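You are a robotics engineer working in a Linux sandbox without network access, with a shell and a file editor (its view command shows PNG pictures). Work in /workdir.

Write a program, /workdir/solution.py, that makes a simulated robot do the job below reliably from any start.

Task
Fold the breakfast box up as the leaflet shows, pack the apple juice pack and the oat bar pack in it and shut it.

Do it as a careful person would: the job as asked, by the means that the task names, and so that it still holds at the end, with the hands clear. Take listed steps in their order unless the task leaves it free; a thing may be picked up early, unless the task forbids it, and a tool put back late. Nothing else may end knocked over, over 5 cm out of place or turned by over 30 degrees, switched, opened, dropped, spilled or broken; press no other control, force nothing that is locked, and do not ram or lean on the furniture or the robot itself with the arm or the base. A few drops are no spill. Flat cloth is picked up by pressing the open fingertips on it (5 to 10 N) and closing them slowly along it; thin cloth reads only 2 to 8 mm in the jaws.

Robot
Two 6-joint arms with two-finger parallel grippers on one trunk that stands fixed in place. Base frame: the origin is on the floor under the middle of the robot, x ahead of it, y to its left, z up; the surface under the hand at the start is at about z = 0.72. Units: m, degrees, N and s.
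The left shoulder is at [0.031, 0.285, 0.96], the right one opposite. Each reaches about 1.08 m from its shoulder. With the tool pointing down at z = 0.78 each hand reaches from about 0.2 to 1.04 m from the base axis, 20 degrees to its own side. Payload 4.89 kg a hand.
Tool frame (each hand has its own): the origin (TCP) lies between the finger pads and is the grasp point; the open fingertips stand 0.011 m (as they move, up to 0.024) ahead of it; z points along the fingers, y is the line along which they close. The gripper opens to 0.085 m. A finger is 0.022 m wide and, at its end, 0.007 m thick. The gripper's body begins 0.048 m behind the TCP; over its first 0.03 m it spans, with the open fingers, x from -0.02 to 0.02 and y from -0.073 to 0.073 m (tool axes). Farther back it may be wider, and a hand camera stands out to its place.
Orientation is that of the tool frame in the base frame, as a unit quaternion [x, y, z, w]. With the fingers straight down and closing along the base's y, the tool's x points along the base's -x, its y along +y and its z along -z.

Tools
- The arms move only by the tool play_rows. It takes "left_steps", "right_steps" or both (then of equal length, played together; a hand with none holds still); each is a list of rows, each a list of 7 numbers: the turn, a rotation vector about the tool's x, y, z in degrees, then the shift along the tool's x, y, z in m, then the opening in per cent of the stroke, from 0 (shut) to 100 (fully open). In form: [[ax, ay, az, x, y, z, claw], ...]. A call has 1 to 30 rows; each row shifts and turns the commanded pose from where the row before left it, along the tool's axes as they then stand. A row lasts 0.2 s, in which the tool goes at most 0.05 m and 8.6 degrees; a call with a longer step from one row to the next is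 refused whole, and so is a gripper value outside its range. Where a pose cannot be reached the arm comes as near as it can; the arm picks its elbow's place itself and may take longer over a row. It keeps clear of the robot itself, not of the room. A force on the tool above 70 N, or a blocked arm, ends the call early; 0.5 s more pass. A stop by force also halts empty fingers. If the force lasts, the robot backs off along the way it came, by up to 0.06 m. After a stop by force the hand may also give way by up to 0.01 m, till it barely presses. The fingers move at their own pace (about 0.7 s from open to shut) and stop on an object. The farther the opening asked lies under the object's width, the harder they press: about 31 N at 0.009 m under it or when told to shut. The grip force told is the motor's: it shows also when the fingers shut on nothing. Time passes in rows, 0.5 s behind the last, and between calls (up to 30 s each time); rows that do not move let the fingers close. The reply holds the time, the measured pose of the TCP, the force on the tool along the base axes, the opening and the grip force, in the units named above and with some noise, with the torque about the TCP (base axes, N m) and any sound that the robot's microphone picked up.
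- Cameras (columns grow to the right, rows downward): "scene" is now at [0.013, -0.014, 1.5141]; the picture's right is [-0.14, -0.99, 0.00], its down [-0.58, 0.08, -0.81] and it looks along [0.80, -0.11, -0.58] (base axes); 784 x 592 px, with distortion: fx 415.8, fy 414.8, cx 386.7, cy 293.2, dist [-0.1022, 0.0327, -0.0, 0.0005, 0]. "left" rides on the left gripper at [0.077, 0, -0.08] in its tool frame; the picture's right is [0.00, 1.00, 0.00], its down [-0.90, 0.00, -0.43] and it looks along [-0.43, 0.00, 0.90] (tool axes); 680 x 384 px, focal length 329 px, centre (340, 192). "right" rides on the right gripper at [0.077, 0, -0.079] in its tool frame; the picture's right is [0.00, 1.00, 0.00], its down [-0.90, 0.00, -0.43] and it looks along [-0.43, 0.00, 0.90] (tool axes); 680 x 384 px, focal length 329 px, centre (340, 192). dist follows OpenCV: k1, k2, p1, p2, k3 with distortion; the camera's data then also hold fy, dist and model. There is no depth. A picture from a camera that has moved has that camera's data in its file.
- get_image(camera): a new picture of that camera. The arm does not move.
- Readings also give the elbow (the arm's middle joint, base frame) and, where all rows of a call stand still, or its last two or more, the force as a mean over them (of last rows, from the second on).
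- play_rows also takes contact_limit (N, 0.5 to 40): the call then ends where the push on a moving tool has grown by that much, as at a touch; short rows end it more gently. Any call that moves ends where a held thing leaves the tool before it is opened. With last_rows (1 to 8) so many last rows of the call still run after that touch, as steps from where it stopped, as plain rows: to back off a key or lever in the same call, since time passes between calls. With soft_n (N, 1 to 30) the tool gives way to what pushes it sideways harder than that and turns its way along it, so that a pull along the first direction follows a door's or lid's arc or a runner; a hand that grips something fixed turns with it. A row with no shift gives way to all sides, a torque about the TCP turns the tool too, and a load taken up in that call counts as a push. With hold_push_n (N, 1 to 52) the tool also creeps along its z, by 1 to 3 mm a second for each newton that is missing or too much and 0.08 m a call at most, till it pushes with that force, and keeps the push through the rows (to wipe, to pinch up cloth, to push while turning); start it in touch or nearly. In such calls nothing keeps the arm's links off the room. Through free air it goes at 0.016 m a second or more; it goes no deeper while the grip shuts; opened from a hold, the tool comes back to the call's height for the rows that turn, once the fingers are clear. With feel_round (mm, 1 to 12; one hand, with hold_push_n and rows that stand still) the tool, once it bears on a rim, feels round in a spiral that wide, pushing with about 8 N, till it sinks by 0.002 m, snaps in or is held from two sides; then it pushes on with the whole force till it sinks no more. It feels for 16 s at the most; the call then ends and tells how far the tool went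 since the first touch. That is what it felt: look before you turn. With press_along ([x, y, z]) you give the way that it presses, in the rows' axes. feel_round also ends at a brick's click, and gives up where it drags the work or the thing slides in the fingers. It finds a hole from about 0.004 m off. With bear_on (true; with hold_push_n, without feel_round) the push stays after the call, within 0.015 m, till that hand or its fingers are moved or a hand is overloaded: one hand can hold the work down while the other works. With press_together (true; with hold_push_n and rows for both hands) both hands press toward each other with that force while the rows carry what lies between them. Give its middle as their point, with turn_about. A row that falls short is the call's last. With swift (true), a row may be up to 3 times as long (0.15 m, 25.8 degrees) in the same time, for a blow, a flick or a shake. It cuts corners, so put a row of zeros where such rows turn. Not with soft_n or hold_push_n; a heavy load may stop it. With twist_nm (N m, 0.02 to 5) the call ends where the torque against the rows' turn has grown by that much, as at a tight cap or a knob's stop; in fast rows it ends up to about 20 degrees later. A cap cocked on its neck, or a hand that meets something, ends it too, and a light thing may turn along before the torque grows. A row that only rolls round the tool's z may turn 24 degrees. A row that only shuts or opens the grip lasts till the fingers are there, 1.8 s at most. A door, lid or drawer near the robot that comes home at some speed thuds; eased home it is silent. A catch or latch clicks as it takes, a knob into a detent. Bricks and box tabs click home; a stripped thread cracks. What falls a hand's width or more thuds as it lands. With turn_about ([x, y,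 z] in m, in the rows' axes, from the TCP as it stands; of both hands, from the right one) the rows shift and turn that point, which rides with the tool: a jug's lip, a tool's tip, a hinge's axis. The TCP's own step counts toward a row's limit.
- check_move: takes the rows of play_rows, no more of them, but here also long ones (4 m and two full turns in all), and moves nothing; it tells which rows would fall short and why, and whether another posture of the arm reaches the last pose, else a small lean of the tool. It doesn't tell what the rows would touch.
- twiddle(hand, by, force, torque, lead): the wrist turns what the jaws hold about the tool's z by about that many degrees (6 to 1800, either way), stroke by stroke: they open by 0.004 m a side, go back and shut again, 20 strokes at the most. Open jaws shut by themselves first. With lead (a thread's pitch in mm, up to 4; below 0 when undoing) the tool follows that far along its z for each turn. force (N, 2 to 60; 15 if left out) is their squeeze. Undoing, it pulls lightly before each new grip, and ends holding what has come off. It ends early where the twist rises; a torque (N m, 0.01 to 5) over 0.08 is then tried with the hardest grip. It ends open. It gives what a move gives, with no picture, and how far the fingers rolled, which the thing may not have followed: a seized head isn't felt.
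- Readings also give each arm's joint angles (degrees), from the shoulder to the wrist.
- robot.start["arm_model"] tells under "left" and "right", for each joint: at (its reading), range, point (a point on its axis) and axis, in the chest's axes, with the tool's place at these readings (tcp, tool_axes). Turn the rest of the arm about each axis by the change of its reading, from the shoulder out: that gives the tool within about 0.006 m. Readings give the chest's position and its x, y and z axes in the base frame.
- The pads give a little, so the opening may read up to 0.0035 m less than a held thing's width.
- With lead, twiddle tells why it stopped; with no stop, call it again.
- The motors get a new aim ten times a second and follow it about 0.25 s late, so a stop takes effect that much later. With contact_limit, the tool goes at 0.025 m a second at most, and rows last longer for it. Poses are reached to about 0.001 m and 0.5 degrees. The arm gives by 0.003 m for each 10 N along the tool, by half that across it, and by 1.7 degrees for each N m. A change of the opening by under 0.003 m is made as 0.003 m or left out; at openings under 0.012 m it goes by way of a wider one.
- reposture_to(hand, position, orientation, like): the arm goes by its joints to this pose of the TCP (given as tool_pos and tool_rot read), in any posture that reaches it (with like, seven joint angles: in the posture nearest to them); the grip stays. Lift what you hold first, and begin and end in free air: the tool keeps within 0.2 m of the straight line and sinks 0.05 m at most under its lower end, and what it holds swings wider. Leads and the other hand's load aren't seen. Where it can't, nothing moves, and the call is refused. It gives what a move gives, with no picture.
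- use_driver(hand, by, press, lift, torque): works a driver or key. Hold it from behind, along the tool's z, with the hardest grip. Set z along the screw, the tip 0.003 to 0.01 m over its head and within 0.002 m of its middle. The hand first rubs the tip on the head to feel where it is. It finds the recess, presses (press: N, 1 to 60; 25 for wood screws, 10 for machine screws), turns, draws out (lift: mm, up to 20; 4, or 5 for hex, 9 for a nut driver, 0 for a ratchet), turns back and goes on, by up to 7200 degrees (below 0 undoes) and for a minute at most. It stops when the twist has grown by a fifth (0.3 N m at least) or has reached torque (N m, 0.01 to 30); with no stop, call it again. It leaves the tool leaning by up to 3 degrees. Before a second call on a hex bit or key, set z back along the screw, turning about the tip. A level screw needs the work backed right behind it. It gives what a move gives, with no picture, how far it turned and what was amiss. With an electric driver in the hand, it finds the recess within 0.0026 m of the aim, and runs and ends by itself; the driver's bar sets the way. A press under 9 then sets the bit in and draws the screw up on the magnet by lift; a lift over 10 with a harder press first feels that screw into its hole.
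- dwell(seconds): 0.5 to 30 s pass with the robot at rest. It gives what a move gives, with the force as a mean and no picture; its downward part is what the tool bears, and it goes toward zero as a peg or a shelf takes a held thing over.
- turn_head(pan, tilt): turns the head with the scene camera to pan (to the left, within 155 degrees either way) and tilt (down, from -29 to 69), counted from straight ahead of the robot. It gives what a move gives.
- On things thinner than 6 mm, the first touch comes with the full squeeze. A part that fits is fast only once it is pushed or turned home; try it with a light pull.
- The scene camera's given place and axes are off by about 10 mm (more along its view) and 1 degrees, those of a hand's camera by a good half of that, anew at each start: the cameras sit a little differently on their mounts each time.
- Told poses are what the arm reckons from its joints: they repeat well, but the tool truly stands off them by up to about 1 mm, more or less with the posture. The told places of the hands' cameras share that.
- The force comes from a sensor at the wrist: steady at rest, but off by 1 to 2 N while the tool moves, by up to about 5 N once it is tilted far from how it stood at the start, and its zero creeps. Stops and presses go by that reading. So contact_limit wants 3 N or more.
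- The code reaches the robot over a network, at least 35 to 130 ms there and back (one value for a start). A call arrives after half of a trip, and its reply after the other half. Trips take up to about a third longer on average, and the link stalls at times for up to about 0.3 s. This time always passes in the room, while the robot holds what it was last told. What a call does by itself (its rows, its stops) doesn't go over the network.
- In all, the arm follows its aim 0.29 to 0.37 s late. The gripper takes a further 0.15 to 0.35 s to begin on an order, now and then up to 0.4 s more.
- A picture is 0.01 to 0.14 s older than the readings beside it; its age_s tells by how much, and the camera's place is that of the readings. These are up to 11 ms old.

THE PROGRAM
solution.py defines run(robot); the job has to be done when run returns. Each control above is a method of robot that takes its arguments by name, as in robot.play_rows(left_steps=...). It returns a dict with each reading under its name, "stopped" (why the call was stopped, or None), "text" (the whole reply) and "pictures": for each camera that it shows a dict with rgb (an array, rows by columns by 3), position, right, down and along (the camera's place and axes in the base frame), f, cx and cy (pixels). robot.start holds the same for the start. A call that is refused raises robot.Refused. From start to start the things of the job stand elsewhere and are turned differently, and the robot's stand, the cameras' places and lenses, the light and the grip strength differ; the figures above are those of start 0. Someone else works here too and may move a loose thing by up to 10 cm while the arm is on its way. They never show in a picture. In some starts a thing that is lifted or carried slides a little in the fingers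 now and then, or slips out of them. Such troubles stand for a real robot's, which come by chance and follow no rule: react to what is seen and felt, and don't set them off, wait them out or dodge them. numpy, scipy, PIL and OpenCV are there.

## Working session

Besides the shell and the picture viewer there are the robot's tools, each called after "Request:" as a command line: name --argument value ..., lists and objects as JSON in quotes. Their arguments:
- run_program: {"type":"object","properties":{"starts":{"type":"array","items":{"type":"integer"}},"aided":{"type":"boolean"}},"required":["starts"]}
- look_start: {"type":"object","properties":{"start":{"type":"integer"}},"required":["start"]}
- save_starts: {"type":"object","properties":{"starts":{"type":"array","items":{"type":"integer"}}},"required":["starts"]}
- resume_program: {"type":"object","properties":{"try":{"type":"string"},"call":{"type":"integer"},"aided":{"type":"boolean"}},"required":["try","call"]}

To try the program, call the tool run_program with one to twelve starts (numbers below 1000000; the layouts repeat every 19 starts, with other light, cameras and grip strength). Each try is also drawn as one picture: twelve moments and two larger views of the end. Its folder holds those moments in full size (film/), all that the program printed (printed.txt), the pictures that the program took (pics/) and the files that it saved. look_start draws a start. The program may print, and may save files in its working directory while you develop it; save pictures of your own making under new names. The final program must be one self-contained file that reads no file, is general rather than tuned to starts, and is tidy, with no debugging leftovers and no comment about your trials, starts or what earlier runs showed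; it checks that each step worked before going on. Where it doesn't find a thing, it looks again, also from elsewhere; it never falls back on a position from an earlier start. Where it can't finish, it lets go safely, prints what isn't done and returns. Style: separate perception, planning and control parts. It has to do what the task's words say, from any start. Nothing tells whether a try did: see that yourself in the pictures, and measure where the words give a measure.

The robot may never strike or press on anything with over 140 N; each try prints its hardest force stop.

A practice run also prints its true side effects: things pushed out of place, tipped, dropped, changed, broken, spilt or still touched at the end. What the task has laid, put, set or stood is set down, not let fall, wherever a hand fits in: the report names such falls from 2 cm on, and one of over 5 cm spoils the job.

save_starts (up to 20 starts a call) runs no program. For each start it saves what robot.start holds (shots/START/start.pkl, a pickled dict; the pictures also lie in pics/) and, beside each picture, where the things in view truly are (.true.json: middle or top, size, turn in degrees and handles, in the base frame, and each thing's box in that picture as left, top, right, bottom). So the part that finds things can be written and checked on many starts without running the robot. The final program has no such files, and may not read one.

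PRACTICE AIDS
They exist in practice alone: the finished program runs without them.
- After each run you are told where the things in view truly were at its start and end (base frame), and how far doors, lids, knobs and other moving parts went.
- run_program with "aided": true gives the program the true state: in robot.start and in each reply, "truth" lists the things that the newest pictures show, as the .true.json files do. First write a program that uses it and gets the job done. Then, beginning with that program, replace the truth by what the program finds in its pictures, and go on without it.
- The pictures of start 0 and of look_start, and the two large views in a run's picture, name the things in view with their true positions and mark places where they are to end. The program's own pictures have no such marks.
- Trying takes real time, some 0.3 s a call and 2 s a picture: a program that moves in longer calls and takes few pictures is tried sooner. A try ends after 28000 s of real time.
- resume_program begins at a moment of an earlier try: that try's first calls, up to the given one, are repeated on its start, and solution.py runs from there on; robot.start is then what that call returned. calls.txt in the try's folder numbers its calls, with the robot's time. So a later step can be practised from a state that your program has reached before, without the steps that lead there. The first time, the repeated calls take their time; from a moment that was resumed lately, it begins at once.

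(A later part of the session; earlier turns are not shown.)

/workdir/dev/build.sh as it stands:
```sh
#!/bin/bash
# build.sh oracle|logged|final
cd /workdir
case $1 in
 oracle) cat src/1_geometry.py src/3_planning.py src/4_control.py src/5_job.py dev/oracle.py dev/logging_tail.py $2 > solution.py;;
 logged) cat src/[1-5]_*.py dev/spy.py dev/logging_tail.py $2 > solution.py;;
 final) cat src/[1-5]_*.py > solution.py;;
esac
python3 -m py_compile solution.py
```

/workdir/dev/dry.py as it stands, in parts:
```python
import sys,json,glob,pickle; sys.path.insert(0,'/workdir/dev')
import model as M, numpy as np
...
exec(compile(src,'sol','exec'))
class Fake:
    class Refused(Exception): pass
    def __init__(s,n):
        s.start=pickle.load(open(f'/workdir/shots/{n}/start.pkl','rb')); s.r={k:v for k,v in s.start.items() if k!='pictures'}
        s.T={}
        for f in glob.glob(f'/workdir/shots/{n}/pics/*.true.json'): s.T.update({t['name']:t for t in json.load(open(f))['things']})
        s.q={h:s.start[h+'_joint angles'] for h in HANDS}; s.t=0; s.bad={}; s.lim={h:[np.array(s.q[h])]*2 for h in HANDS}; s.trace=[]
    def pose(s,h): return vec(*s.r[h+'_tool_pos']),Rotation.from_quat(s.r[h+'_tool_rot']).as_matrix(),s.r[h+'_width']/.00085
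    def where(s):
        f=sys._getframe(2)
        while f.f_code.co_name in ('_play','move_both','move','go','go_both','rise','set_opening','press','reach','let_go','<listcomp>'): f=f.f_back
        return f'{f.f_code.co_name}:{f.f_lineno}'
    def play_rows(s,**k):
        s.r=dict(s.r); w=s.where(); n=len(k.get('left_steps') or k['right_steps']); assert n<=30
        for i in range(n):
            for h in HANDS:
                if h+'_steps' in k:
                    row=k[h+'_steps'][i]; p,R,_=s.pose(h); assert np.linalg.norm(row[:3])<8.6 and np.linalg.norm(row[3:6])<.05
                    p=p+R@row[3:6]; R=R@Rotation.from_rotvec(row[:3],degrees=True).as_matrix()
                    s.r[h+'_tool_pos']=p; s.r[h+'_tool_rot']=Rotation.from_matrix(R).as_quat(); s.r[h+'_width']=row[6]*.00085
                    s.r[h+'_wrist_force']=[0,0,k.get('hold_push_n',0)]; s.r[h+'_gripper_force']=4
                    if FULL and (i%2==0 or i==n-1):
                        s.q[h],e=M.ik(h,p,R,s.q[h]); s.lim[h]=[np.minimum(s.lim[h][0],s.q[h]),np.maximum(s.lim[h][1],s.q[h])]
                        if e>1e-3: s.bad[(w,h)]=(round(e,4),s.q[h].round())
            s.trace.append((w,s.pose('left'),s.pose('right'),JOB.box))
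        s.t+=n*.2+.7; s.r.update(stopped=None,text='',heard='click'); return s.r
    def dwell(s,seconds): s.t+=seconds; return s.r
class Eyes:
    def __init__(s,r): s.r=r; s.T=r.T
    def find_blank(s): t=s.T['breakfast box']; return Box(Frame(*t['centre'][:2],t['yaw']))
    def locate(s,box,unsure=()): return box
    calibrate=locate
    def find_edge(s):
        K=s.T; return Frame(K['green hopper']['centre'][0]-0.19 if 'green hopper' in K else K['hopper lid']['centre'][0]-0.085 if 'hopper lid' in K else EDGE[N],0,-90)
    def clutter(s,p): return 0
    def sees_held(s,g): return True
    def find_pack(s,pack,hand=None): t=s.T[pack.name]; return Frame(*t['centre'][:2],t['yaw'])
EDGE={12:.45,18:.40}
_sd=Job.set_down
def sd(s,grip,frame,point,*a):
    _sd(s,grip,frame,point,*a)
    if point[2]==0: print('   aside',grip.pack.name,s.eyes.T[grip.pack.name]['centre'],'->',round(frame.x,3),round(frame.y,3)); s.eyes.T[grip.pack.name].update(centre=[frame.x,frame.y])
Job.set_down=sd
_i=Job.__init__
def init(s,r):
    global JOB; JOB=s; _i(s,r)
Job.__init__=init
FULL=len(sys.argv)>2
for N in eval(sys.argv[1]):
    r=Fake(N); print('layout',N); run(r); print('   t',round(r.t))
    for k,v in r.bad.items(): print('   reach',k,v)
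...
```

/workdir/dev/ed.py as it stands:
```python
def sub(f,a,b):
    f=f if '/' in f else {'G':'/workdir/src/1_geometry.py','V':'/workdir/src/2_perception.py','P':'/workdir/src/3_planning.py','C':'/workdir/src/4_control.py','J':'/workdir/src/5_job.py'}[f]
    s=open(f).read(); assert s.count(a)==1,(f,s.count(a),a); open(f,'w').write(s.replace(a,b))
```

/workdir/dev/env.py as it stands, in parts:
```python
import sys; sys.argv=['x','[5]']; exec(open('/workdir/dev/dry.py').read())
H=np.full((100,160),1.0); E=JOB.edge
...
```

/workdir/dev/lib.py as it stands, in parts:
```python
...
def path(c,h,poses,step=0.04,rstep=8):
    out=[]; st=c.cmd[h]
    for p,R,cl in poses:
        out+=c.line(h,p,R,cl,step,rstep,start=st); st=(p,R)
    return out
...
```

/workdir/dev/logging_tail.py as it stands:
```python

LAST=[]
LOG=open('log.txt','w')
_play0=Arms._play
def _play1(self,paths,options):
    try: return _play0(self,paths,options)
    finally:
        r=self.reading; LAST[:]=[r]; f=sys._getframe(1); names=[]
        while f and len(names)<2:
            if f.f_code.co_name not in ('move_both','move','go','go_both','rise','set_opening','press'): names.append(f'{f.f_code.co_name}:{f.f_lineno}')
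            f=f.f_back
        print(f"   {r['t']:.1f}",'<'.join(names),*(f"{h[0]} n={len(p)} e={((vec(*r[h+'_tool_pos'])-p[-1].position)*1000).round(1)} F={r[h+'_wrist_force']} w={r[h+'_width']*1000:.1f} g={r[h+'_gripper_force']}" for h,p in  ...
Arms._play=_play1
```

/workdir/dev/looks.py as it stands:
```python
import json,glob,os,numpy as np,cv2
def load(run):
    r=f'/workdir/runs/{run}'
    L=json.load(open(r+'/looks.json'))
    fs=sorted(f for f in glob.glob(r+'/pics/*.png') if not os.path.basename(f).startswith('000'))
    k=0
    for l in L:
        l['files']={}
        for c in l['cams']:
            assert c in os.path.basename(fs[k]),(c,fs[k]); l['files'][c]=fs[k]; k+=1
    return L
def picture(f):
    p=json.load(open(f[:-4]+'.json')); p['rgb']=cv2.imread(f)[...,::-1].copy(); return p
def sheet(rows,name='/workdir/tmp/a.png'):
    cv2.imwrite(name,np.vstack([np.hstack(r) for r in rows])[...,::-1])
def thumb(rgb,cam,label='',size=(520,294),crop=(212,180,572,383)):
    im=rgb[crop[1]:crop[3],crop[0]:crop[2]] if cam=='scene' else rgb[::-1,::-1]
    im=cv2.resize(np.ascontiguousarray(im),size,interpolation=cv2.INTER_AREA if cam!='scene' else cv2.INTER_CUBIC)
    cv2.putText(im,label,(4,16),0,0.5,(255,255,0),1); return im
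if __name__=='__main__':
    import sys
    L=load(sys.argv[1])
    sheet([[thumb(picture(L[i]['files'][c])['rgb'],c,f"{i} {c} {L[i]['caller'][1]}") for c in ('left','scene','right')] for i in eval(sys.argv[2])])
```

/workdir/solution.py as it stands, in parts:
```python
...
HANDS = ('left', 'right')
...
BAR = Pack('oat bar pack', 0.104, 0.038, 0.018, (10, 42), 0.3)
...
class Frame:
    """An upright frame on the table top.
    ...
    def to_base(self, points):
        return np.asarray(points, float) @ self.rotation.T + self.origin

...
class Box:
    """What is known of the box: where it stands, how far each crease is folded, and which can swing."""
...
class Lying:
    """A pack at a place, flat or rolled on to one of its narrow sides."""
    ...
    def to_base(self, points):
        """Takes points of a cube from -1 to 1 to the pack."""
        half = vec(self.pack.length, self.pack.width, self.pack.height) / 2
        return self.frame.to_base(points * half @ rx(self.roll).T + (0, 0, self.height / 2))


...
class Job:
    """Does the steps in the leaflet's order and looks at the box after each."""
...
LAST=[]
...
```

Request:
run_program --starts '[19,21,26,32]' --aided true

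```text
start 19: the program crashed; ended at 4 s after 3 calls; force stops 0; side effects: none; picture: runs/058_start19/film.png
truly, at the start (base frame, m): breakfast box middle [0.676, -0.177, 0.721], turned -78.0 degrees; apple juice pack middle [0.702, 0.247, 0.736], turned -157.0 degrees; breakfast box inside top [0.68, -0.176, 0.723], turned -78.0 degrees; oat bar pack middle [0.939, -0.37, 0.729], turned -48.0 degrees; breakfast box right front ear middle [0.609, -0.309, 0.721], turned to -0.0 degrees (shut 90.0, open 0.0); breakfast box front wall middle [0.584, -0.195, 0.721], turned to 0.0 degrees (shut 90.0, open 0.0); green hopper middle [0.69, 0.365, 0.767], turned -83.0 degrees; breakfast box right outer wall middle [0.701, -0.302, 0.721], turned to -0.0 degrees (shut 90.0, open 0.0); breakfast box right wall top middle [0.709, -0.339, 0.721], turned to 0.0 degrees (shut 90.0, open 0.0); breakfast box left inner wall middle [0.635, 0.022, 0.721], turned to 0.0 degrees (shut 90.0, open 0.0); breakfast box right inner wall middle [0.716, -0.376, 0.721], turned to 0.0 degrees (shut 90.0, open 0.0); hopper lid middle [0.585, 0.35, 0.733], turned -80.0 degrees; breakfast box left wall top middle [0.643, -0.014, 0.721], turned to 0.0 degrees (shut 90.0, open 0.0); breakfast box left outer wall middle [0.65, -0.051, 0.721], turned to -0.0 degrees (shut 90.0, open 0.0); breakfast box left front ear middle [0.562, -0.081, 0.721], turned to -0.0 degrees (shut 90.0, open 0.0); breakfast box left back ear middle [0.743, -0.044, 0.721], turned to 0.0 degrees (shut 90.0, open 0.0)
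truly, at the end (base frame, m): breakfast box middle [0.676, -0.177, 0.721], turned -78.0 degrees; apple juice pack middle [0.702, 0.247, 0.736], turned -157.0 degrees; breakfast box inside top [0.68, -0.176, 0.723], turned -78.0 degrees; oat bar pack middle [0.939, -0.37, 0.729], turned -48.0 degrees; paddle wheel middle [0.581, 0.453, 0.738], turned 8.0 degrees; hopper lid middle [0.585, 0.35, 0.733], turned -80.0 degrees; breakfast box right front ear middle [0.609, -0.309, 0.721], turned to -0.0 degrees (shut 90.0, open 0.0); green hopper middle [0.69, 0.365, 0.767], turned -83.0 degrees; chute middle [0.68, 0.47, 0.762], turned -85.0 degrees; breakfast box front wall middle [0.584, -0.195, 0.721], turned to 0.0 degrees (shut 90.0, open 0.0); breakfast box right wall top middle [0.709, -0.339, 0.721], turned to 0.0 degrees (shut 90.0, open 0.0); breakfast box right outer wall middle [0.701, -0.302, 0.721], turned to -0.0 degrees (shut 90.0, open 0.0); breakfast box right inner wall middle [0.716, -0.376, 0.721], turned to 0.0 degrees (shut 90.0, open 0.0); breakfast box left front ear middle [0.562, -0.081, 0.721], turned to -0.0 degrees (shut 90.0, open 0.0); breakfast box right back ear middle [0.789, -0.272, 0.721], turned to 0.0 degrees (shut 90.0, open 0.0)
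truly, parts that move: breakfast box right front ear turns from 90 (shut) to 0 (open) degrees: -0 at the start, -0 to -0 on the way, -0 at the end; breakfast box front wall turns from 90 (shut) to 0 (open) degrees: 0 at the start, 0 to 0 on the way, 0 at the end; breakfast box right outer wall turns from 90 (shut) to 0 (open) degrees: -0 at the start, -0 to -0 on the way, -0 at the end; breakfast box right wall top turns from 90 (shut) to 0 (open) degrees: 0 at the start, 0 to 0 on the way, 0 at the end; breakfast box left inner wall turns from 90 (shut) to 0 (open) degrees: 0 at the start, 0 to 0 on the way, 0 at the end; breakfast box right inner wall turns from 90 (shut) to 0 (open) degrees: 0 at the start, 0 to 0 on the way, 0 at the end; breakfast box left wall top turns from 90 (shut) to 0 (open) degrees: 0 at the start, 0 to 0 on the way, 0 at the end; breakfast box left outer wall turns from 90 (shut) to 0 (open) degrees: -0 at the start, -0 to -0 on the way, -0 at the end
Traceback (most recent call last):
  File "solution.py", line 1821, in run
    step()
    ~~~~^^
  File "solution.py", line 1493, in survey
    self.box = self.eyes.find_blank()
               ~~~~~~~~~~~~~~~~~~~~^^
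  File "solution.py", line 1856, in f
    try: out=f0(s,*a); return out
             ~~^^^^^^
  File "solution.py", line 653, in find_blank
    view = self.view('scene')
  File "solution.py", line 644, in view
    view = View(camera, self.robot.get_image(camera=camera)['pictures'][camera], self.palettes.get(camera))
                        ~~~~~~~~~~~~~~~~~~~~^^^^^^^^^^^^^^^
  File "solution.py", line 1841, in get_image
    r=s.r.get_image(camera=camera); rec=CUR[-1]; rec['cams'].append(camera); rec['t']=r['t']
                                                                                      ~^^^^^
KeyError: 't'

start 21: the program crashed; ended at 4 s after 3 calls; force stops 0; side effects: none; picture: runs/058_start21/film.png
truly, at the start (base frame, m): breakfast box middle [0.569, 0.065, 0.721], turned -102.0 degrees; apple juice pack middle [0.725, 0.303, 0.736], turned 83.0 degrees; breakfast box inside top [0.572, 0.064, 0.723], turned -102.0 degrees; oat bar pack middle [0.853, -0.128, 0.729], turned 166.0 degrees; breakfast box left inner wall middle [0.612, 0.263, 0.721], turned to 0.0 degrees (shut 90.0, open 0.0); breakfast box left front ear middle [0.504, 0.198, 0.721], turned to -0.0 degrees (shut 90.0, open 0.0); breakfast box left wall top middle [0.604, 0.227, 0.721], turned to 0.0 degrees (shut 90.0, open 0.0); breakfast box left outer wall middle [0.596, 0.19, 0.721], turned to -0.0 degrees (shut 90.0, open 0.0); green hopper middle [0.64, 0.515, 0.767], turned -83.0 degrees; hopper lid middle [0.535, 0.5, 0.733], turned -80.0 degrees; breakfast box left back ear middle [0.684, 0.158, 0.721], turned to 0.0 degrees (shut 90.0, open 0.0); breakfast box front wall middle [0.478, 0.085, 0.721], turned to 0.0 degrees (shut 90.0, open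 0.0); paddle wheel middle [0.531, 0.603, 0.738], turned 8.0 degrees; chute middle [0.63, 0.62, 0.762], turned -85.0 degrees; breakfast box back wall middle [0.66, 0.044, 0.721], turned to -0.0 degrees (shut 90.0, open 0.0); breakfast box left lid wing middle [0.773, 0.13, 0.721], turned to 0.0 degrees (shut 90.0, open 0.0)
truly, at the end (base frame, m): breakfast box middle [0.569, 0.065, 0.721], turned -102.0 degrees; apple juice pack middle [0.725, 0.303, 0.736], turned 83.0 degrees; breakfast box inside top [0.572, 0.064, 0.723], turned -102.0 degrees; oat bar pack middle [0.853, -0.128, 0.729], turned 166.0 degrees; hopper lid middle [0.535, 0.5, 0.733], turned -80.0 degrees; green hopper middle [0.64, 0.515, 0.767], turned -83.0 degrees; breakfast box left inner wall middle [0.612, 0.263, 0.721], turned to 0.0 degrees (shut 90.0, open 0.0); breakfast box left front ear middle [0.504, 0.198, 0.721], turned to -0.0 degrees (shut 90.0, open 0.0); breakfast box left wall top middle [0.604, 0.227, 0.721], turned to 0.0 degrees (shut 90.0, open 0.0); paddle wheel middle [0.531, 0.603, 0.738], turned 8.0 degrees; breakfast box left outer wall middle [0.596, 0.19, 0.721], turned to -0.0 degrees (shut 90.0, open 0.0); chute middle [0.63, 0.62, 0.762], turned -85.0 degrees; breakfast box right inner wall middle [0.525, -0.134, 0.721], turned to 0.0 degrees (shut 90.0, open 0.0); breakfast box right wall top middle [0.533, -0.097, 0.721], turned to 0.0 degrees (shut 90.0, open 0.0); breakfast box front wall middle [0.478, 0.085, 0.721], turned to 0.0 degrees (shut 90.0, open 0.0); breakfast box left back ear middle [0.684, 0.158, 0.721], turned to 0.0 degrees (shut 90.0, open 0.0)
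truly, parts that move: breakfast box left inner wall turns from 90 (shut) to 0 (open) degrees: 0 at the start, 0 to 0 on the way, 0 at the end; breakfast box left front ear turns from 90 (shut) to 0 (open) degrees: -0 at the start, -0 to -0 on the way, -0 at the end; breakfast box left wall top turns from 90 (shut) to 0 (open) degrees: 0 at the start, 0 to 0 on the way, 0 at the end; breakfast box left outer wall turns from 90 (shut) to 0 (open) degrees: -0 at the start, -0 to -0 on the way, -0 at the end; breakfast box left back ear turns from 90 (shut) to 0 (open) degrees: 0 at the start, 0 to 0 on the way, 0 at the end; breakfast box front wall turns from 90 (shut) to 0 (open) degrees: 0 at the start, 0 to 0 on the way, 0 at the end; breakfast box back wall turns from 90 (shut) to 0 (open) degrees: -0 at the start, -0 to -0 on the way, -0 at the end; breakfast box left lid wing turns from 90 (shut) to 0 (open) degrees: 0 at the start, 0 to 0 on the way, 0 at the end
Traceback (most recent call last):
  File "solution.py", line 1821, in run
    step()
    ~~~~^^
  File "solution.py", line 1493, in survey
    self.box = self.eyes.find_blank()
               ~~~~~~~~~~~~~~~~~~~~^^
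  File "solution.py", line 1856, in f
    try: out=f0(s,*a); return out
             ~~^^^^^^
  File "solution.py", line 653, in find_blank
    view = self.view('scene')
  File "solution.py", line 644, in view
    view = View(camera, self.robot.get_image(camera=camera)['pictures'][camera], self.palettes.get(camera))
                        ~~~~~~~~~~~~~~~~~~~~^^^^^^^^^^^^^^^
  File "solution.py", line 1841, in get_image
    r=s.r.get_image(camera=camera); rec=CUR[-1]; rec['cams'].append(camera); rec['t']=r['t']
                                                                                      ~^^^^^
KeyError: 't'

start 26: the program crashed; ended at 4 s after 3 calls; force stops 0; side effects: none; picture: runs/058_start26/film.png
truly, at the start (base frame, m): breakfast box middle [0.634, -0.075, 0.721], turned -66.0 degrees; apple juice pack middle [0.888, 0.182, 0.736], turned 40.0 degrees; breakfast box inside top [0.638, -0.073, 0.723], turned -66.0 degrees; oat bar pack middle [0.827, -0.408, 0.729], turned 159.0 degrees; breakfast box left back ear middle [0.671, 0.069, 0.721], turned to 0.0 degrees (shut 90.0, open 0.0); breakfast box left lid wing middle [0.76, 0.099, 0.721], turned to 0.0 degrees (shut 90.0, open 0.0); breakfast box left inner wall middle [0.551, 0.111, 0.721], turned to 0.0 degrees (shut 90.0, open 0.0); green hopper middle [0.69, 0.415, 0.767], turned -83.0 degrees; breakfast box left wall top middle [0.566, 0.077, 0.721], turned to 0.0 degrees (shut 90.0, open 0.0); breakfast box right front ear middle [0.597, -0.219, 0.721], turned to -0.0 degrees (shut 90.0, open 0.0); breakfast box left outer wall middle [0.582, 0.042, 0.721], turned to -0.0 degrees (shut 90.0, open 0.0); breakfast box right inner wall middle [0.717, -0.26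, 0.721], turned to 0.0 degrees (shut 90.0, open 0.0); breakfast box right wall top middle [0.701, -0.226, 0.721], turned to 0.0 degrees (shut 90.0, open 0.0); hopper lid middle [0.585, 0.4, 0.733], turned -80.0 degrees; breakfast box right outer wall middle [0.686, -0.192, 0.721], turned to -0.0 degrees (shut 90.0, open 0.0); breakfast box lid middle [0.803, 0.001, 0.721], turned to -0.0 degrees (shut 90.0, open 0.0)
truly, at the end (base frame, m): breakfast box middle [0.634, -0.075, 0.721], turned -66.0 degrees; apple juice pack middle [0.888, 0.182, 0.736], turned 40.0 degrees; breakfast box inside top [0.638, -0.073, 0.723], turned -66.0 degrees; oat bar pack middle [0.827, -0.408, 0.729], turned 159.0 degrees; hopper lid middle [0.585, 0.4, 0.733], turned -80.0 degrees; paddle wheel middle [0.581, 0.503, 0.738], turned 8.0 degrees; green hopper middle [0.69, 0.415, 0.767], turned -83.0 degrees; breakfast box right front ear middle [0.597, -0.219, 0.721], turned to -0.0 degrees (shut 90.0, open 0.0); chute middle [0.68, 0.52, 0.762], turned -85.0 degrees; breakfast box right inner wall middle [0.717, -0.26, 0.721], turned to 0.0 degrees (shut 90.0, open 0.0); breakfast box right wall top middle [0.701, -0.226, 0.721], turned to 0.0 degrees (shut 90.0, open 0.0); breakfast box front wall middle [0.549, -0.113, 0.721], turned to 0.0 degrees (shut 90.0, open 0.0); breakfast box left inner wall middle [0.551, 0.111, 0.721], turned to 0.0 degrees (shut 90.0, open 0.0); breakfast box right outer wall middle [0.686, -0.192, 0.721], turned to -0.0 degrees (shut 90.0, open 0.0); breakfast box left wall top middle [0.566, 0.077, 0.721], turned to 0.0 degrees (shut 90.0, open 0.0); breakfast box left outer wall middle [0.582, 0.042, 0.721], turned to -0.0 degrees (shut 90.0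, open 0.0)
truly, parts that move: breakfast box left back ear turns from 90 (shut) to 0 (open) degrees: 0 at the start, 0 to 0 on the way, 0 at the end; breakfast box left lid wing turns from 90 (shut) to 0 (open) degrees: 0 at the start, 0 to 0 on the way, 0 at the end; breakfast box left inner wall turns from 90 (shut) to 0 (open) degrees: 0 at the start, 0 to 0 on the way, 0 at the end; breakfast box left wall top turns from 90 (shut) to 0 (open) degrees: 0 at the start, 0 to 0 on the way, 0 at the end; breakfast box right front ear turns from 90 (shut) to 0 (open) degrees: -0 at the start, -0 to -0 on the way, -0 at the end; breakfast box left outer wall turns from 90 (shut) to 0 (open) degrees: -0 at the start, -0 to -0 on the way, -0 at the end; breakfast box right inner wall turns from 90 (shut) to 0 (open) degrees: 0 at the start, 0 to 0 on the way, 0 at the end; breakfast box right wall top turns from 90 (shut) to 0 (open) degrees: 0 at the start, 0 to 0 on the way, 0 at the end
Traceback (most recent call last):
  File "solution.py", line 1821, in run
    step()
    ~~~~^^
  File "solution.py", line 1493, in survey
    self.box = self.eyes.find_blank()
               ~~~~~~~~~~~~~~~~~~~~^^
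  File "solution.py", line 1856, in f
    try: out=f0(s,*a); return out
             ~~^^^^^^
  File "solution.py", line 653, in find_blank
    view = self.view('scene')
  File "solution.py", line 644, in view
    view = View(camera, self.robot.get_image(camera=camera)['pictures'][camera], self.palettes.get(camera))
                        ~~~~~~~~~~~~~~~~~~~~^^^^^^^^^^^^^^^
  File "solution.py", line 1841, in get_image
    r=s.r.get_image(camera=camera); rec=CUR[-1]; rec['cams'].append(camera); rec['t']=r['t']
                                                                                      ~^^^^^
KeyError: 't'

start 32: the program crashed; ended at 4 s after 3 calls; force stops 0; side effects: none; picture: runs/058_start32/film.png
truly, at the start (base frame, m): breakfast box middle [0.674, 0.076, 0.721], turned -56.0 degrees; apple juice pack middle [0.911, 0.388, 0.736], turned 95.0 degrees; breakfast box inside top [0.677, 0.078, 0.723], turned -56.0 degrees; oat bar pack middle [0.933, -0.168, 0.729], turned 74.0 degrees; breakfast box right inner wall middle [0.786, -0.093, 0.721], turned to 0.0 degrees (shut 90.0, open 0.0); breakfast box right front ear middle [0.661, -0.072, 0.721], turned to -0.0 degrees (shut 90.0, open 0.0); breakfast box right wall top middle [0.765, -0.062, 0.721], turned to 0.0 degrees (shut 90.0, open 0.0); breakfast box left inner wall middle [0.561, 0.245, 0.721], turned to 0.0 degrees (shut 90.0, open 0.0); breakfast box left wall top middle [0.582, 0.214, 0.721], turned to 0.0 degrees (shut 90.0, open 0.0); breakfast box right outer wall middle [0.744, -0.03, 0.721], turned to -0.0 degrees (shut 90.0, open 0.0); breakfast box left back ear middle [0.686, 0.224, 0.721], turned to 0.0 degrees (shut 90.0, open 0.0); breakfast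 box left outer wall middle [0.603, 0.183, 0.721], turned to -0.0 degrees (shut 90.0, open 0.0); breakfast box left lid wing middle [0.769, 0.269, 0.721], turned to 0.0 degrees (shut 90.0, open 0.0); hopper lid middle [0.635, 0.55, 0.733], turned -80.0 degrees; green hopper middle [0.74, 0.565, 0.767], turned -83.0 degrees; breakfast box left front ear middle [0.532, 0.122, 0.721], turned to -0.0 degrees (shut 90.0, open 0.0)
truly, at the end (base frame, m): breakfast box middle [0.674, 0.076, 0.721], turned -56.0 degrees; apple juice pack middle [0.911, 0.388, 0.736], turned 95.0 degrees; breakfast box inside top [0.677, 0.078, 0.723], turned -56.0 degrees; oat bar pack middle [0.933, -0.168, 0.729], turned 74.0 degrees; breakfast box left inner wall middle [0.561, 0.245, 0.721], turned to 0.0 degrees (shut 90.0, open 0.0); breakfast box left wall top middle [0.582, 0.214, 0.721], turned to 0.0 degrees (shut 90.0, open 0.0); hopper lid middle [0.635, 0.55, 0.733], turned -80.0 degrees; breakfast box left outer wall middle [0.603, 0.183, 0.721], turned to -0.0 degrees (shut 90.0, open 0.0); breakfast box left front ear middle [0.532, 0.122, 0.721], turned to -0.0 degrees (shut 90.0, open 0.0); breakfast box left back ear middle [0.686, 0.224, 0.721], turned to 0.0 degrees (shut 90.0, open 0.0); green hopper middle [0.74, 0.565, 0.767], turned -83.0 degrees; paddle wheel middle [0.631, 0.653, 0.738], turned 8.0 degrees; breakfast box left lid wing middle [0.769, 0.269, 0.721], turned to 0.0 degrees (shut 90.0, open 0.0)
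truly, parts that move: breakfast box right inner wall turns from 90 (shut) to 0 (open) degrees: 0 at the start, 0 to 0 on the way, 0 at the end; breakfast box right front ear turns from 90 (shut) to 0 (open) degrees: -0 at the start, -0 to -0 on the way, -0 at the end; breakfast box right wall top turns from 90 (shut) to 0 (open) degrees: 0 at the start, 0 to 0 on the way, 0 at the end; breakfast box left inner wall turns from 90 (shut) to 0 (open) degrees: 0 at the start, 0 to 0 on the way, 0 at the end; breakfast box left wall top turns from 90 (shut) to 0 (open) degrees: 0 at the start, 0 to 0 on the way, 0 at the end; breakfast box right outer wall turns from 90 (shut) to 0 (open) degrees: -0 at the start, -0 to -0 on the way, -0 at the end; breakfast box left back ear turns from 90 (shut) to 0 (open) degrees: 0 at the start, 0 to 0 on the way, 0 at the end; breakfast box left outer wall turns from 90 (shut) to 0 (open) degrees: -0 at the start, -0 to -0 on the way, -0 at the end
Traceback (most recent call last):
  File "solution.py", line 1821, in run
    step()
    ~~~~^^
  File "solution.py", line 1493, in survey
    self.box = self.eyes.find_blank()
               ~~~~~~~~~~~~~~~~~~~~^^
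  File "solution.py", line 1856, in f
    try: out=f0(s,*a); return out
             ~~^^^^^^
  File "solution.py", line 653, in find_blank
    view = self.view('scene')
  File "solution.py", line 644, in view
    view = View(camera, self.robot.get_image(camera=camera)['pictures'][camera], self.palettes.get(camera))
                        ~~~~~~~~~~~~~~~~~~~~^^^^^^^^^^^^^^^
  File "solution.py", line 1841, in get_image
    r=s.r.get_image(camera=camera); rec=CUR[-1]; rec['cams'].append(camera); rec['t']=r['t']
                                                                                      ~^^^^^
KeyError: 't'
```

```bash
cd /workdir/dev && python3 - <<'E'
from ed import sub
sub('/workdir/dev/spy.py',"rec['cams'].append(camera); rec['t']=r['t']\n        rec['hands']={h:[r[h+'_tool_pos'],r[h+'_tool_rot'],r[h+'_width']] for h in HANDS}","rec['cams'].append(camera); q=LAST[0] if LAST else s.r.start; rec['t']=q['t']\n        rec['hands']={h:[q[h+'_tool_pos'],q[h+'_tool_rot'],q[h+'_width']] for h in HANDS}")
s=open('dry.py').read()
a=s.index('class Eyes:'); b=s.index('_i=Job.__init__')
s=s[:a]+'''class Eyes:
    def __init__(s,r): s.r=r; s.T=r.T
    def find_blank(s): t=s.T['breakfast box']; return Box(Frame(*t['centre'][:2],t['yaw']))
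    def locate(s,box,unsure=()): return box
    calibrate=locate
    def find_edge(s):
        K=s.T; return Frame(K['green hopper']['centre'][0]-0.19 if 'green hopper' in K else K['hopper lid']['centre'][0]-0.085 if 'hopper lid' in K else EDGE[N],0,-90)
    def find_clutter(s,*a): return cKDTree([[0,0,0]])
    def memorise(s,*a): pass
    def sees_held(s,g): return True
    def find_pack(s,pack,box,cams): t=s.T[pack.name]; return Lying(pack,Frame(*t['centre'][:2],t['yaw']))
EDGE={12:.45,18:.40}
_sd=Job.set_down
def sd(s,grip,frame,point,*a):
    _sd(s,grip,frame,point,*a); n=grip.lying.pack.name
    if point[2]==0: print('   aside',n,s.eyes.T[n]['centre'],'->',round(frame.x,3),round(frame.y,3))
    s.eyes.T[n].update(centre=frame.to_base(point),yaw=frame.yaw)
Job.set_down=sd
_bp=bar_pusher
def bar_pusher(y,h):
    if y>0 and h<0.02: JOB.eyes.T[BAR.name].update(centre=JOB.box.frame.to_base((0,0.032,0)))
    return _bp(y,h)
'''+s[b:]
open('dry.py','w').write(s)
E
cat > smoke.py <<'E'
"""Runs solution.py's first steps on a fake robot with taped pictures."""
import sys,os; sys.path.insert(0,'/workdir/dev'); os.chdir('/workdir/tmp')
from looks import *
import pickle
from scipy.spatial.transform import Rotation
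d=open('/workdir/dev/dry.py').read(); G={}; exec(compile(open('/workdir/solution.py').read(),'solution.py','exec'),G)
H=dict(G,FULL=False,json=json,glob=glob,pickle=pickle,sys=sys,JOB=type('J',(),{'box':None})); exec(d[d.index('class Fake'):d.index('class Eyes')],H)
L=load('057_start21'); seq={'scene':[0,1,2,3,5,5,5]+[5]*99,'left':[1,2,3,3]+[3]*99,'right':[1,2,3,3]+[3]*99}
class R(H['Fake']):
    def turn_head(s,**k): pass
    def get_image(s,camera):
        l=L[seq[camera].pop(0)]; return {'pictures':{camera:picture(l['files'][camera])},'truth':[dict(t) for t in l['truth'].values()]}
G['run'](R(21))
E
cd ..; bash dev/build.sh logged; python3 dev/dry.py "[0,4]"; python3 dev/smoke.py; head -c 1200 tmp/log.txt
```

```text
layout 0
   aside apple juice pack [0.702, 0.247, 0.736] -> 0.753 0.248
The box is folded, packed and shut.
   t 481
layout 4
   aside oat bar pack [0.648, -0.206, 0.729] -> 0.753 -0.234
The box is folded, packed and shut.
   t 476
   0.0 park:1414<survey:1492 l n=8 e=[0. 0. 0.] F=[0, 0, 0] w=85.0 g=4 r n=8 e=[0. 0. 0.] F=[0, 0, 0] w=85.0 g=4 click 
0 #0 find_blank run 0.5585 0.0579 -103.1 err -10.5 -7.1 -1.1 Traceback (most recent call last):
  File "/workdir/dev/smoke.py", line 13, in <module>
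    G['run'](R(21))
    ~~~~~~~~^^^^^^^
  File "solution.py", line 1821, in run
    step()
    ~~~~^^
  File "solution.py", line 1493, in survey
    self.box = self.eyes.find_blank()
               ~~~~~~~~~~~~~~~~~~~~^^
  File "solution.py", line 1868, in f
    print(f"{rec.get('t',0):.0f} #{len(LOOKS)-1}",name,rec['caller'][1],msg,file=LOG,flush=True); json.dump(LOOKS,open('looks.json','w'))
                                                                                                  ~~~~~~~~~^^^^^^^^^^^^^^^^^^^^^^^^^^^^^^
    for chunk in iterable:
                 ^^^^^^^^
    yield from _iterencode_list(o, _current_indent_level)
    yield from chunks
    yield from chunks
    yield from chunks
    yield from chunks
    o = _default(o)
    raise TypeError(f'Object of type {o.__class__.__name__} '
                    f'is not JSON serializable')
TypeError: Object of type ndarray is not JSON serializable
```

```bash
cd /workdir && sed -i "s/json.dump(LOOKS,open('looks.json','w'))/json.dump(LOOKS,open('looks.json','w'),default=lambda o:o.tolist())/" dev/spy.py && bash dev/build.sh logged; python3 dev/smoke.py 2>&1 | tail -5; grep '#' tmp/log.txt | head -12
```

```text
Gave up while folding the back wall: the blank does not come to the table's edge.
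Not done: folding the back wall, folding the front wall, folding the ears in, folding the side walls, packing the oat bar, packing the apple juice, folding the wings of the lid, shutting the lid.
0 #0 find_blank run 0.5585 0.0579 -103.1 err -10.5 -7.1 -1.1 
0 #1 calibrate run 0.5671 0.0646 -102.5 err -1.9 -0.4 -0.5 
0 #2 calibrate run 0.5675 0.0675 -102.5 err -1.5 2.5 -0.5 
0 #3 calibrate run 0.5673 0.0651 -102.3 err -1.7 0.1 -0.3 
0 #4 find_edge run 0.4490 -90.00
0 #5 find_pack make_room oat ['scene'] 0.8520 -0.1253 346.2 roll 0 err -1.0 2.7 0.2
0 #6 find_pack make_room app ['scene'] 0.7213 0.3024 262.8 roll 0 err -3.7 -0.6 -0.2
0 #7 find_clutter run 53249
0 #8 locate drag_blank 0.5672 0.0650 -102.4 err -1.8 0.0 -0.4 
0 #9 locate slide 0.5672 0.0650 -102.4 err -1.8 0.0 -0.4 
0 #10 locate drag_blank 0.5672 0.0650 -102.4 err -1.8 0.0 -0.4 
0 #11 locate slide 0.5672 0.0650 -102.4 err -1.8 0.0 -0.4 
```

Request:
run_program --starts '[19,21,26,32]' --aided true

```text
start 19: the program ran to its end; ended at 571 s after 387 calls; force stops 0; side effects: none; picture: runs/059_start19/film.png
truly, at the start (base frame, m): breakfast box middle [0.676, -0.177, 0.721], turned -78.0 degrees; apple juice pack middle [0.702, 0.247, 0.736], turned -157.0 degrees; breakfast box inside top [0.68, -0.176, 0.723], turned -78.0 degrees; oat bar pack middle [0.939, -0.37, 0.729], turned -48.0 degrees; breakfast box right front ear middle [0.609, -0.309, 0.721], turned to -0.0 degrees (shut 90.0, open 0.0); breakfast box front wall middle [0.584, -0.195, 0.721], turned to 0.0 degrees (shut 90.0, open 0.0); green hopper middle [0.69, 0.365, 0.767], turned -83.0 degrees; breakfast box right outer wall middle [0.701, -0.302, 0.721], turned to -0.0 degrees (shut 90.0,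 open 0.0); breakfast box right wall top middle [0.709, -0.339, 0.721], turned to 0.0 degrees (shut 90.0, open 0.0); breakfast box left inner wall middle [0.635, 0.022, 0.721], turned to 0.0 degrees (shut 90.0, open 0.0); breakfast box right inner wall middle [0.716, -0.376, 0.721], turned to 0.0 degrees (shut 90.0, open 0.0); hopper lid middle [0.585, 0.35, 0.733], turned -80.0 degrees; breakfast box left wall top middle [0.643, -0.014, 0.721], turned to 0.0 degrees (shut 90.0, open 0.0); breakfast box left outer wall middle [0.65, -0.051, 0.721], turned to -0.0 degrees (shut 90.0, open 0.0); breakfast box left front ear middle [0.562, -0.081, 0.721], turned to -0.0 degrees (shut 90.0, open 0.0); breakfast box left back ear middle [0.743, -0.044, 0.721], turned to 0.0 degrees (shut 90.0, open 0.0)
truly, at the end (base frame, m): paddle wheel middle [0.581, 0.453, 0.738], turned 8.0 degrees; hopper lid middle [0.585, 0.35, 0.733], turned -80.0 degrees; green hopper middle [0.69, 0.365, 0.767], turned -83.0 degrees; chute middle [0.68, 0.47, 0.762], turned -85.0 degrees; breakfast box right wall top middle [0.588, -0.092, 0.791], turned to 88.6 degrees (shut 90.0, open 0.0); breakfast box left wall top middle [0.59, 0.088, 0.791], turned to 86.3 degrees (shut 90.0, open 0.0); breakfast box right outer wall middle [0.588, -0.096, 0.756], turned to 89.6 degrees (shut 90.0, open 0.0); breakfast box left outer wall middle [0.59, 0.091, 0.756], turned to 89.6 degrees (shut 90.0, open 0.0); breakfast box right lid wing middle [0.59, -0.084, 0.762], turned to 89.2 degrees (shut 90.0, open 0.0); breakfast box right inner wall middle [0.589, -0.088, 0.757], turned to 90.8 degrees (shut 90.0, open 0.0); breakfast box left inner wall middle [0.59, 0.084, 0.757], turned to 93.1 degrees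 (shut 90.0, open 0.0); breakfast box left lid wing middle [0.591, 0.08, 0.762], turned to 90.6 degrees (shut 90.0, open 0.0); breakfast box lid middle [0.589, -0.002, 0.788], turned to 91.2 degrees (shut 90.0, open 0.0); breakfast box front wall middle [0.53, -0.002, 0.756], turned to 89.3 degrees (shut 90.0, open 0.0)
truly, parts that move: breakfast box right front ear turns from 90 (shut) to 0 (open) degrees: -0 at the start, -68.1 to 154.4 on the way, 89.5 at the end; breakfast box front wall turns from 90 (shut) to 0 (open) degrees: 0 at the start, 0 to 158.1 on the way, 89.3 at the end; breakfast box right outer wall turns from 90 (shut) to 0 (open) degrees: -0 at the start, -0 to 90.3 on the way, 89.6 at the end; breakfast box right wall top turns from 90 (shut) to 0 (open) degrees: 0 at the start, 0 to 99.3 on the way, 88.6 at the end; breakfast box left inner wall turns from 90 (shut) to 0 (open) degrees: 0 at the start, 0 to 109.9 on the way, 93.1 at the end; breakfast box right inner wall turns from 90 (shut) to 0 (open) degrees: 0 at the start, 0 to 106.1 on the way, 90.8 at the end; breakfast box left wall top turns from 90 (shut) to 0 (open) degrees: 0 at the start, 0 to 99.5 on the way, 86.3 at the end; breakfast box left outer wall turns from 90 (shut) to 0 (open) degrees: -0 at the start, -0 to 90.4 on the way, 89.6 at the end
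The box is folded, packed and shut.

start 21: the program ran to its end; ended at 524 s after 356 calls; force stops 0; side effects: none; picture: runs/059_start21/film.png
truly, at the start (base frame, m): breakfast box middle [0.569, 0.065, 0.721], turned -102.0 degrees; apple juice pack middle [0.725, 0.303, 0.736], turned 83.0 degrees; breakfast box inside top [0.572, 0.064, 0.723], turned -102.0 degrees; oat bar pack middle [0.853, -0.128, 0.729], turned 166.0 degrees; breakfast box left inner wall middle [0.612, 0.263, 0.721], turned to 0.0 degrees (shut 90.0, open 0.0); breakfast box left front ear middle [0.504, 0.198, 0.721], turned to -0.0 degrees (shut 90.0, open 0.0); breakfast box left wall top middle [0.604, 0.227, 0.721], turned to 0.0 degrees (shut 90.0, open 0.0); breakfast box left outer wall middle [0.596, 0.19, 0.721], turned to -0.0 degrees (shut 90.0, open 0.0); green hopper middle [0.64, 0.515, 0.767], turned -83.0 degrees; hopper lid middle [0.535, 0.5, 0.733], turned -80.0 degrees; breakfast box left back ear middle [0.684, 0.158, 0.721], turned to 0.0 degrees (shut 90.0, open 0.0); breakfast box front wall middle [0.478, 0.085, 0.721], turned to 0.0 degrees (shut 90.0, open 0.0); paddle wheel middle [0.531, 0.603, 0.738], turned 8.0 degrees; chute middle [0.63, 0.62, 0.762], turned -85.0 degrees; breakfast box back wall middle [0.66, 0.044, 0.721], turned to -0.0 degrees (shut 90.0, open 0.0); breakfast box left lid wing middle [0.773, 0.13, 0.721], turned to 0.0 degrees (shut 90.0, open 0.0)
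truly, at the end (base frame, m): hopper lid middle [0.535, 0.5, 0.733], turned -80.0 degrees; green hopper middle [0.64, 0.515, 0.767], turned -83.0 degrees; paddle wheel middle [0.531, 0.603, 0.738], turned 8.0 degrees; breakfast box right wall top middle [0.549, -0.094, 0.791], turned to 87.1 degrees (shut 90.0, open 0.0); breakfast box left wall top middle [0.55, 0.086, 0.791], turned to 87.1 degrees (shut 90.0, open 0.0); chute middle [0.63, 0.62, 0.762], turned -85.0 degrees; breakfast box right outer wall middle [0.549, -0.097, 0.756], turned to 89.6 degrees (shut 90.0, open 0.0); breakfast box right inner wall middle [0.549, -0.09, 0.757], turned to 92.3 degrees (shut 90.0, open 0.0); breakfast box right lid wing middle [0.55, -0.086, 0.763], turned to 90.1 degrees (shut 90.0, open 0.0); breakfast box left outer wall middle [0.55, 0.09, 0.756], turned to 89.6 degrees (shut 90.0, open 0.0); breakfast box left lid wing middle [0.551, 0.078, 0.763], turned to 89.2 degrees (shut 90.0, open 0.0); breakfast box left inner wall middle [0.55, 0.082, 0.757], turned to 92.3 degrees (shut 90.0, open 0.0); breakfast box lid middle [0.55, -0.004, 0.788], turned to 91.0 degrees (shut 90.0, open 0.0); breakfast box front wall middle [0.49, -0.003, 0.756], turned to 89.3 degrees (shut 90.0, open 0.0)
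truly, parts that move: breakfast box left inner wall turns from 90 (shut) to 0 (open) degrees: 0 at the start, 0 to 111 on the way, 92.3 at the end; breakfast box left front ear turns from 90 (shut) to 0 (open) degrees: -0 at the start, -69.8 to 152 on the way, 89.5 at the end; breakfast box left wall top turns from 90 (shut) to 0 (open) degrees: 0 at the start, 0 to 88.2 on the way, 87.1 at the end; breakfast box left outer wall turns from 90 (shut) to 0 (open) degrees: -0 at the start, -0 to 90 on the way, 89.6 at the end; breakfast box left back ear turns from 90 (shut) to 0 (open) degrees: 0 at the start, -70.8 to 148.4 on the way, 89.5 at the end; breakfast box front wall turns from 90 (shut) to 0 (open) degrees: 0 at the start, 0 to 158.6 on the way, 89.3 at the end; breakfast box back wall turns from 90 (shut) to 0 (open) degrees: -0 at the start, -0.7 to 158.9 on the way, 91.1 at the end; breakfast box left lid wing turns from 90 (shut) to 0 (open) degrees: 0 at the start, 0 to 152.3 on the way, 89.2 at the end
The box is folded, packed and shut.

start 26: the program ran to its end; ended at 557 s after 376 calls; force stops 0; side effects: none; picture: runs/059_start26/film.png
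truly, at the start (base frame, m): breakfast box middle [0.634, -0.075, 0.721], turned -66.0 degrees; apple juice pack middle [0.888, 0.182, 0.736], turned 40.0 degrees; breakfast box inside top [0.638, -0.073, 0.723], turned -66.0 degrees; oat bar pack middle [0.827, -0.408, 0.729], turned 159.0 degrees; breakfast box left back ear middle [0.671, 0.069, 0.721], turned to 0.0 degrees (shut 90.0, open 0.0); breakfast box left lid wing middle [0.76, 0.099, 0.721], turned to 0.0 degrees (shut 90.0, open 0.0); breakfast box left inner wall middle [0.551, 0.111, 0.721], turned to 0.0 degrees (shut 90.0, open 0.0); green hopper middle [0.69, 0.415, 0.767], turned -83.0 degrees; breakfast box left wall top middle [0.566, 0.077, 0.721], turned to 0.0 degrees (shut 90.0, open 0.0); breakfast box right front ear middle [0.597, -0.219, 0.721], turned to -0.0 degrees (shut 90.0, open 0.0); breakfast box left outer wall middle [0.582, 0.042, 0.721], turned to -0.0 degrees (shut 90.0, open 0.0); breakfast box right inner wall middle [0.717, -0.26, 0.721], turned to 0.0 degrees (shut 90.0, open 0.0); breakfast box right wall top middle [0.701, -0.226, 0.721], turned to 0.0 degrees (shut 90.0, open 0.0); hopper lid middle [0.585, 0.4, 0.733], turned -80.0 degrees; breakfast box right outer wall middle [0.686, -0.192, 0.721], turned to -0.0 degrees (shut 90.0, open 0.0); breakfast box lid middle [0.803, 0.001, 0.721], turned to -0.0 degrees (shut 90.0, open 0.0)
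truly, at the end (base frame, m): hopper lid middle [0.585, 0.4, 0.733], turned -80.0 degrees; paddle wheel middle [0.581, 0.503, 0.738], turned 8.0 degrees; green hopper middle [0.69, 0.415, 0.767], turned -83.0 degrees; chute middle [0.68, 0.52, 0.762], turned -85.0 degrees; breakfast box right wall top middle [0.583, -0.103, 0.791], turned to 88.5 degrees (shut 90.0, open 0.0); breakfast box right outer wall middle [0.583, -0.107, 0.756], turned to 89.6 degrees (shut 90.0, open 0.0); breakfast box right inner wall middle [0.583, -0.1, 0.757], turned to 90.9 degrees (shut 90.0, open 0.0); breakfast box left wall top middle [0.594, 0.077, 0.791], turned to 85.8 degrees (shut 90.0, open 0.0); breakfast box right lid wing middle [0.585, -0.092, 0.763], turned to 96.8 degrees (shut 90.0, open 0.0); breakfast box left outer wall middle [0.594, 0.08, 0.756], turned to 89.6 degrees (shut 90.0, open 0.0); breakfast box left inner wall middle [0.594, 0.073, 0.757], turned to 93.6 degrees (shut 90.0, open 0.0); breakfast box left lid wing middle [0.595, 0.068, 0.762], turned to 90.4 degrees (shut 90.0, open 0.0); breakfast box lid middle [0.589, -0.013, 0.788], turned to 91.3 degrees (shut 90.0, open 0.0); breakfast box front wall middle [0.529, -0.01, 0.756], turned to 89.3 degrees (shut 90.0, open 0.0)
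truly, parts that move: breakfast box left back ear turns from 90 (shut) to 0 (open) degrees: 0 at the start, -71 to 148.7 on the way, 89.5 at the end; breakfast box left lid wing turns from 90 (shut) to 0 (open) degrees: 0 at the start, 0 to 154.7 on the way, 90.4 at the end; breakfast box left inner wall turns from 90 (shut) to 0 (open) degrees: 0 at the start, 0 to 112.4 on the way, 93.6 at the end; breakfast box left wall top turns from 90 (shut) to 0 (open) degrees: 0 at the start, 0 to 86.9 on the way, 85.8 at the end; breakfast box right front ear turns from 90 (shut) to 0 (open) degrees: -0 at the start, -69.5 to 151.7 on the way, 89.5 at the end; breakfast box left outer wall turns from 90 (shut) to 0 (open) degrees: -0 at the start, -0 to 90.1 on the way, 89.6 at the end; breakfast box right inner wall turns from 90 (shut) to 0 (open) degrees: 0 at the start, 0 to 108.8 on the way, 90.9 at the end; breakfast box right wall top turns from 90 (shut) to 0 (open) degrees: 0 at the start, 0 to 98.8 on the way, 88.5 at the end
The box is folded, packed and shut.

start 32: the program ran to its end; ended at 467 s after 305 calls; force stops 0; side effects: none; picture: runs/059_start32/film.png
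truly, at the start (base frame, m): breakfast box middle [0.674, 0.076, 0.721], turned -56.0 degrees; apple juice pack middle [0.911, 0.388, 0.736], turned 95.0 degrees; breakfast box inside top [0.677, 0.078, 0.723], turned -56.0 degrees; oat bar pack middle [0.933, -0.168, 0.729], turned 74.0 degrees; breakfast box right inner wall middle [0.786, -0.093, 0.721], turned to 0.0 degrees (shut 90.0, open 0.0); breakfast box right front ear middle [0.661, -0.072, 0.721], turned to -0.0 degrees (shut 90.0, open 0.0); breakfast box right wall top middle [0.765, -0.062, 0.721], turned to 0.0 degrees (shut 90.0, open 0.0); breakfast box left inner wall middle [0.561, 0.245, 0.721], turned to 0.0 degrees (shut 90.0, open 0.0); breakfast box left wall top middle [0.582, 0.214, 0.721], turned to 0.0 degrees (shut 90.0, open 0.0); breakfast box right outer wall middle [0.744, -0.03, 0.721], turned to -0.0 degrees (shut 90.0, open 0.0); breakfast box left back ear middle [0.686, 0.224, 0.721], turned to 0.0 degrees (shut 90.0, open 0.0); breakfast box left outer wall middle [0.603, 0.183, 0.721], turned to -0.0 degrees (shut 90.0, open 0.0); breakfast box left lid wing middle [0.769, 0.269, 0.721], turned to 0.0 degrees (shut 90.0, open 0.0); hopper lid middle [0.635, 0.55, 0.733], turned -80.0 degrees; green hopper middle [0.74, 0.565, 0.767], turned -83.0 degrees; breakfast box left front ear middle [0.532, 0.122, 0.721], turned to -0.0 degrees (shut 90.0, open 0.0)
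truly, at the end (base frame, m): breakfast box middle [0.638, -0.001, 0.721], turned -91.0 degrees; apple juice pack middle [0.624, -0.003, 0.739], turned 89.0 degrees; breakfast box inside top [0.642, -0.001, 0.723], turned -91.0 degrees; oat bar pack middle [0.668, -0.002, 0.732], turned 89.0 degrees; breakfast box right lid wing middle [0.728, -0.11, 0.839], turned to 0.0 degrees (shut 90.0, open 0.0); breakfast box left lid wing middle [0.731, 0.106, 0.839], turned to -0.0 degrees (shut 90.0, open 0.0); breakfast box tuck flap middle [0.778, -0.002, 0.912], turned to 0.1 degrees (shut 90.0, open 0.0); breakfast box right wall top middle [0.637, -0.091, 0.792], turned to 69.5 degrees (shut 90.0, open 0.0); breakfast box right outer wall middle [0.637, -0.094, 0.756], turned to 89.8 degrees (shut 90.0, open 0.0); breakfast box right inner wall middle [0.637, -0.086, 0.759], turned to 108.4 degrees (shut 90.0, open 0.0); breakfast box lid middle [0.729, -0.002, 0.839], turned to -32.9 degrees (shut 90.0, open 0.0); breakfast box back wall middle [0.698, -0.001, 0.756], turned to 89.6 degrees (shut 90.0, open 0.0); breakfast box left wall top middle [0.64, 0.09, 0.792], turned to 69.5 degrees (shut 90.0, open 0.0); breakfast box left inner wall middle [0.639, 0.085, 0.759], turned to 108.0 degrees (shut 90.0, open 0.0); breakfast box left outer wall middle [0.64, 0.093, 0.756], turned to 89.8 degrees (shut 90.0, open 0.0); breakfast box front wall middle [0.579, 0.0, 0.756], turned to 90.3 degrees (shut 90.0, open 0.0)
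truly, parts that move: breakfast box right inner wall turns from 90 (shut) to 0 (open) degrees: 0 at the start, 0 to 109 on the way, 108.4 at the end; breakfast box right front ear turns from 90 (shut) to 0 (open) degrees: -0 at the start, -68.5 to 153.8 on the way, 89.6 at the end; breakfast box right wall top turns from 90 (shut) to 0 (open) degrees: 0 at the start, 0 to 99.1 on the way, 69.5 at the end; breakfast box left inner wall turns from 90 (shut) to 0 (open) degrees: 0 at the start, 0 to 109.4 on the way, 108 at the end; breakfast box left wall top turns from 90 (shut) to 0 (open) degrees: 0 at the start, 0 to 99.2 on the way, 69.5 at the end; breakfast box right outer wall turns from 90 (shut) to 0 (open) degrees: -0 at the start, -0 to 90.3 on the way, 89.8 at the end; breakfast box left back ear turns from 90 (shut) to 0 (open) degrees: 0 at the start, -70.4 to 149.3 on the way, 89.6 at the end; breakfast box left outer wall turns from 90 (shut) to 0 (open) degrees: -0 at the start, -0 to 90.3 on the way, 89.8 at the end
Gave up while folding the wings of the lid: an arm could not reach its pose.
Not done: folding the wings of the lid, shutting the lid.
```

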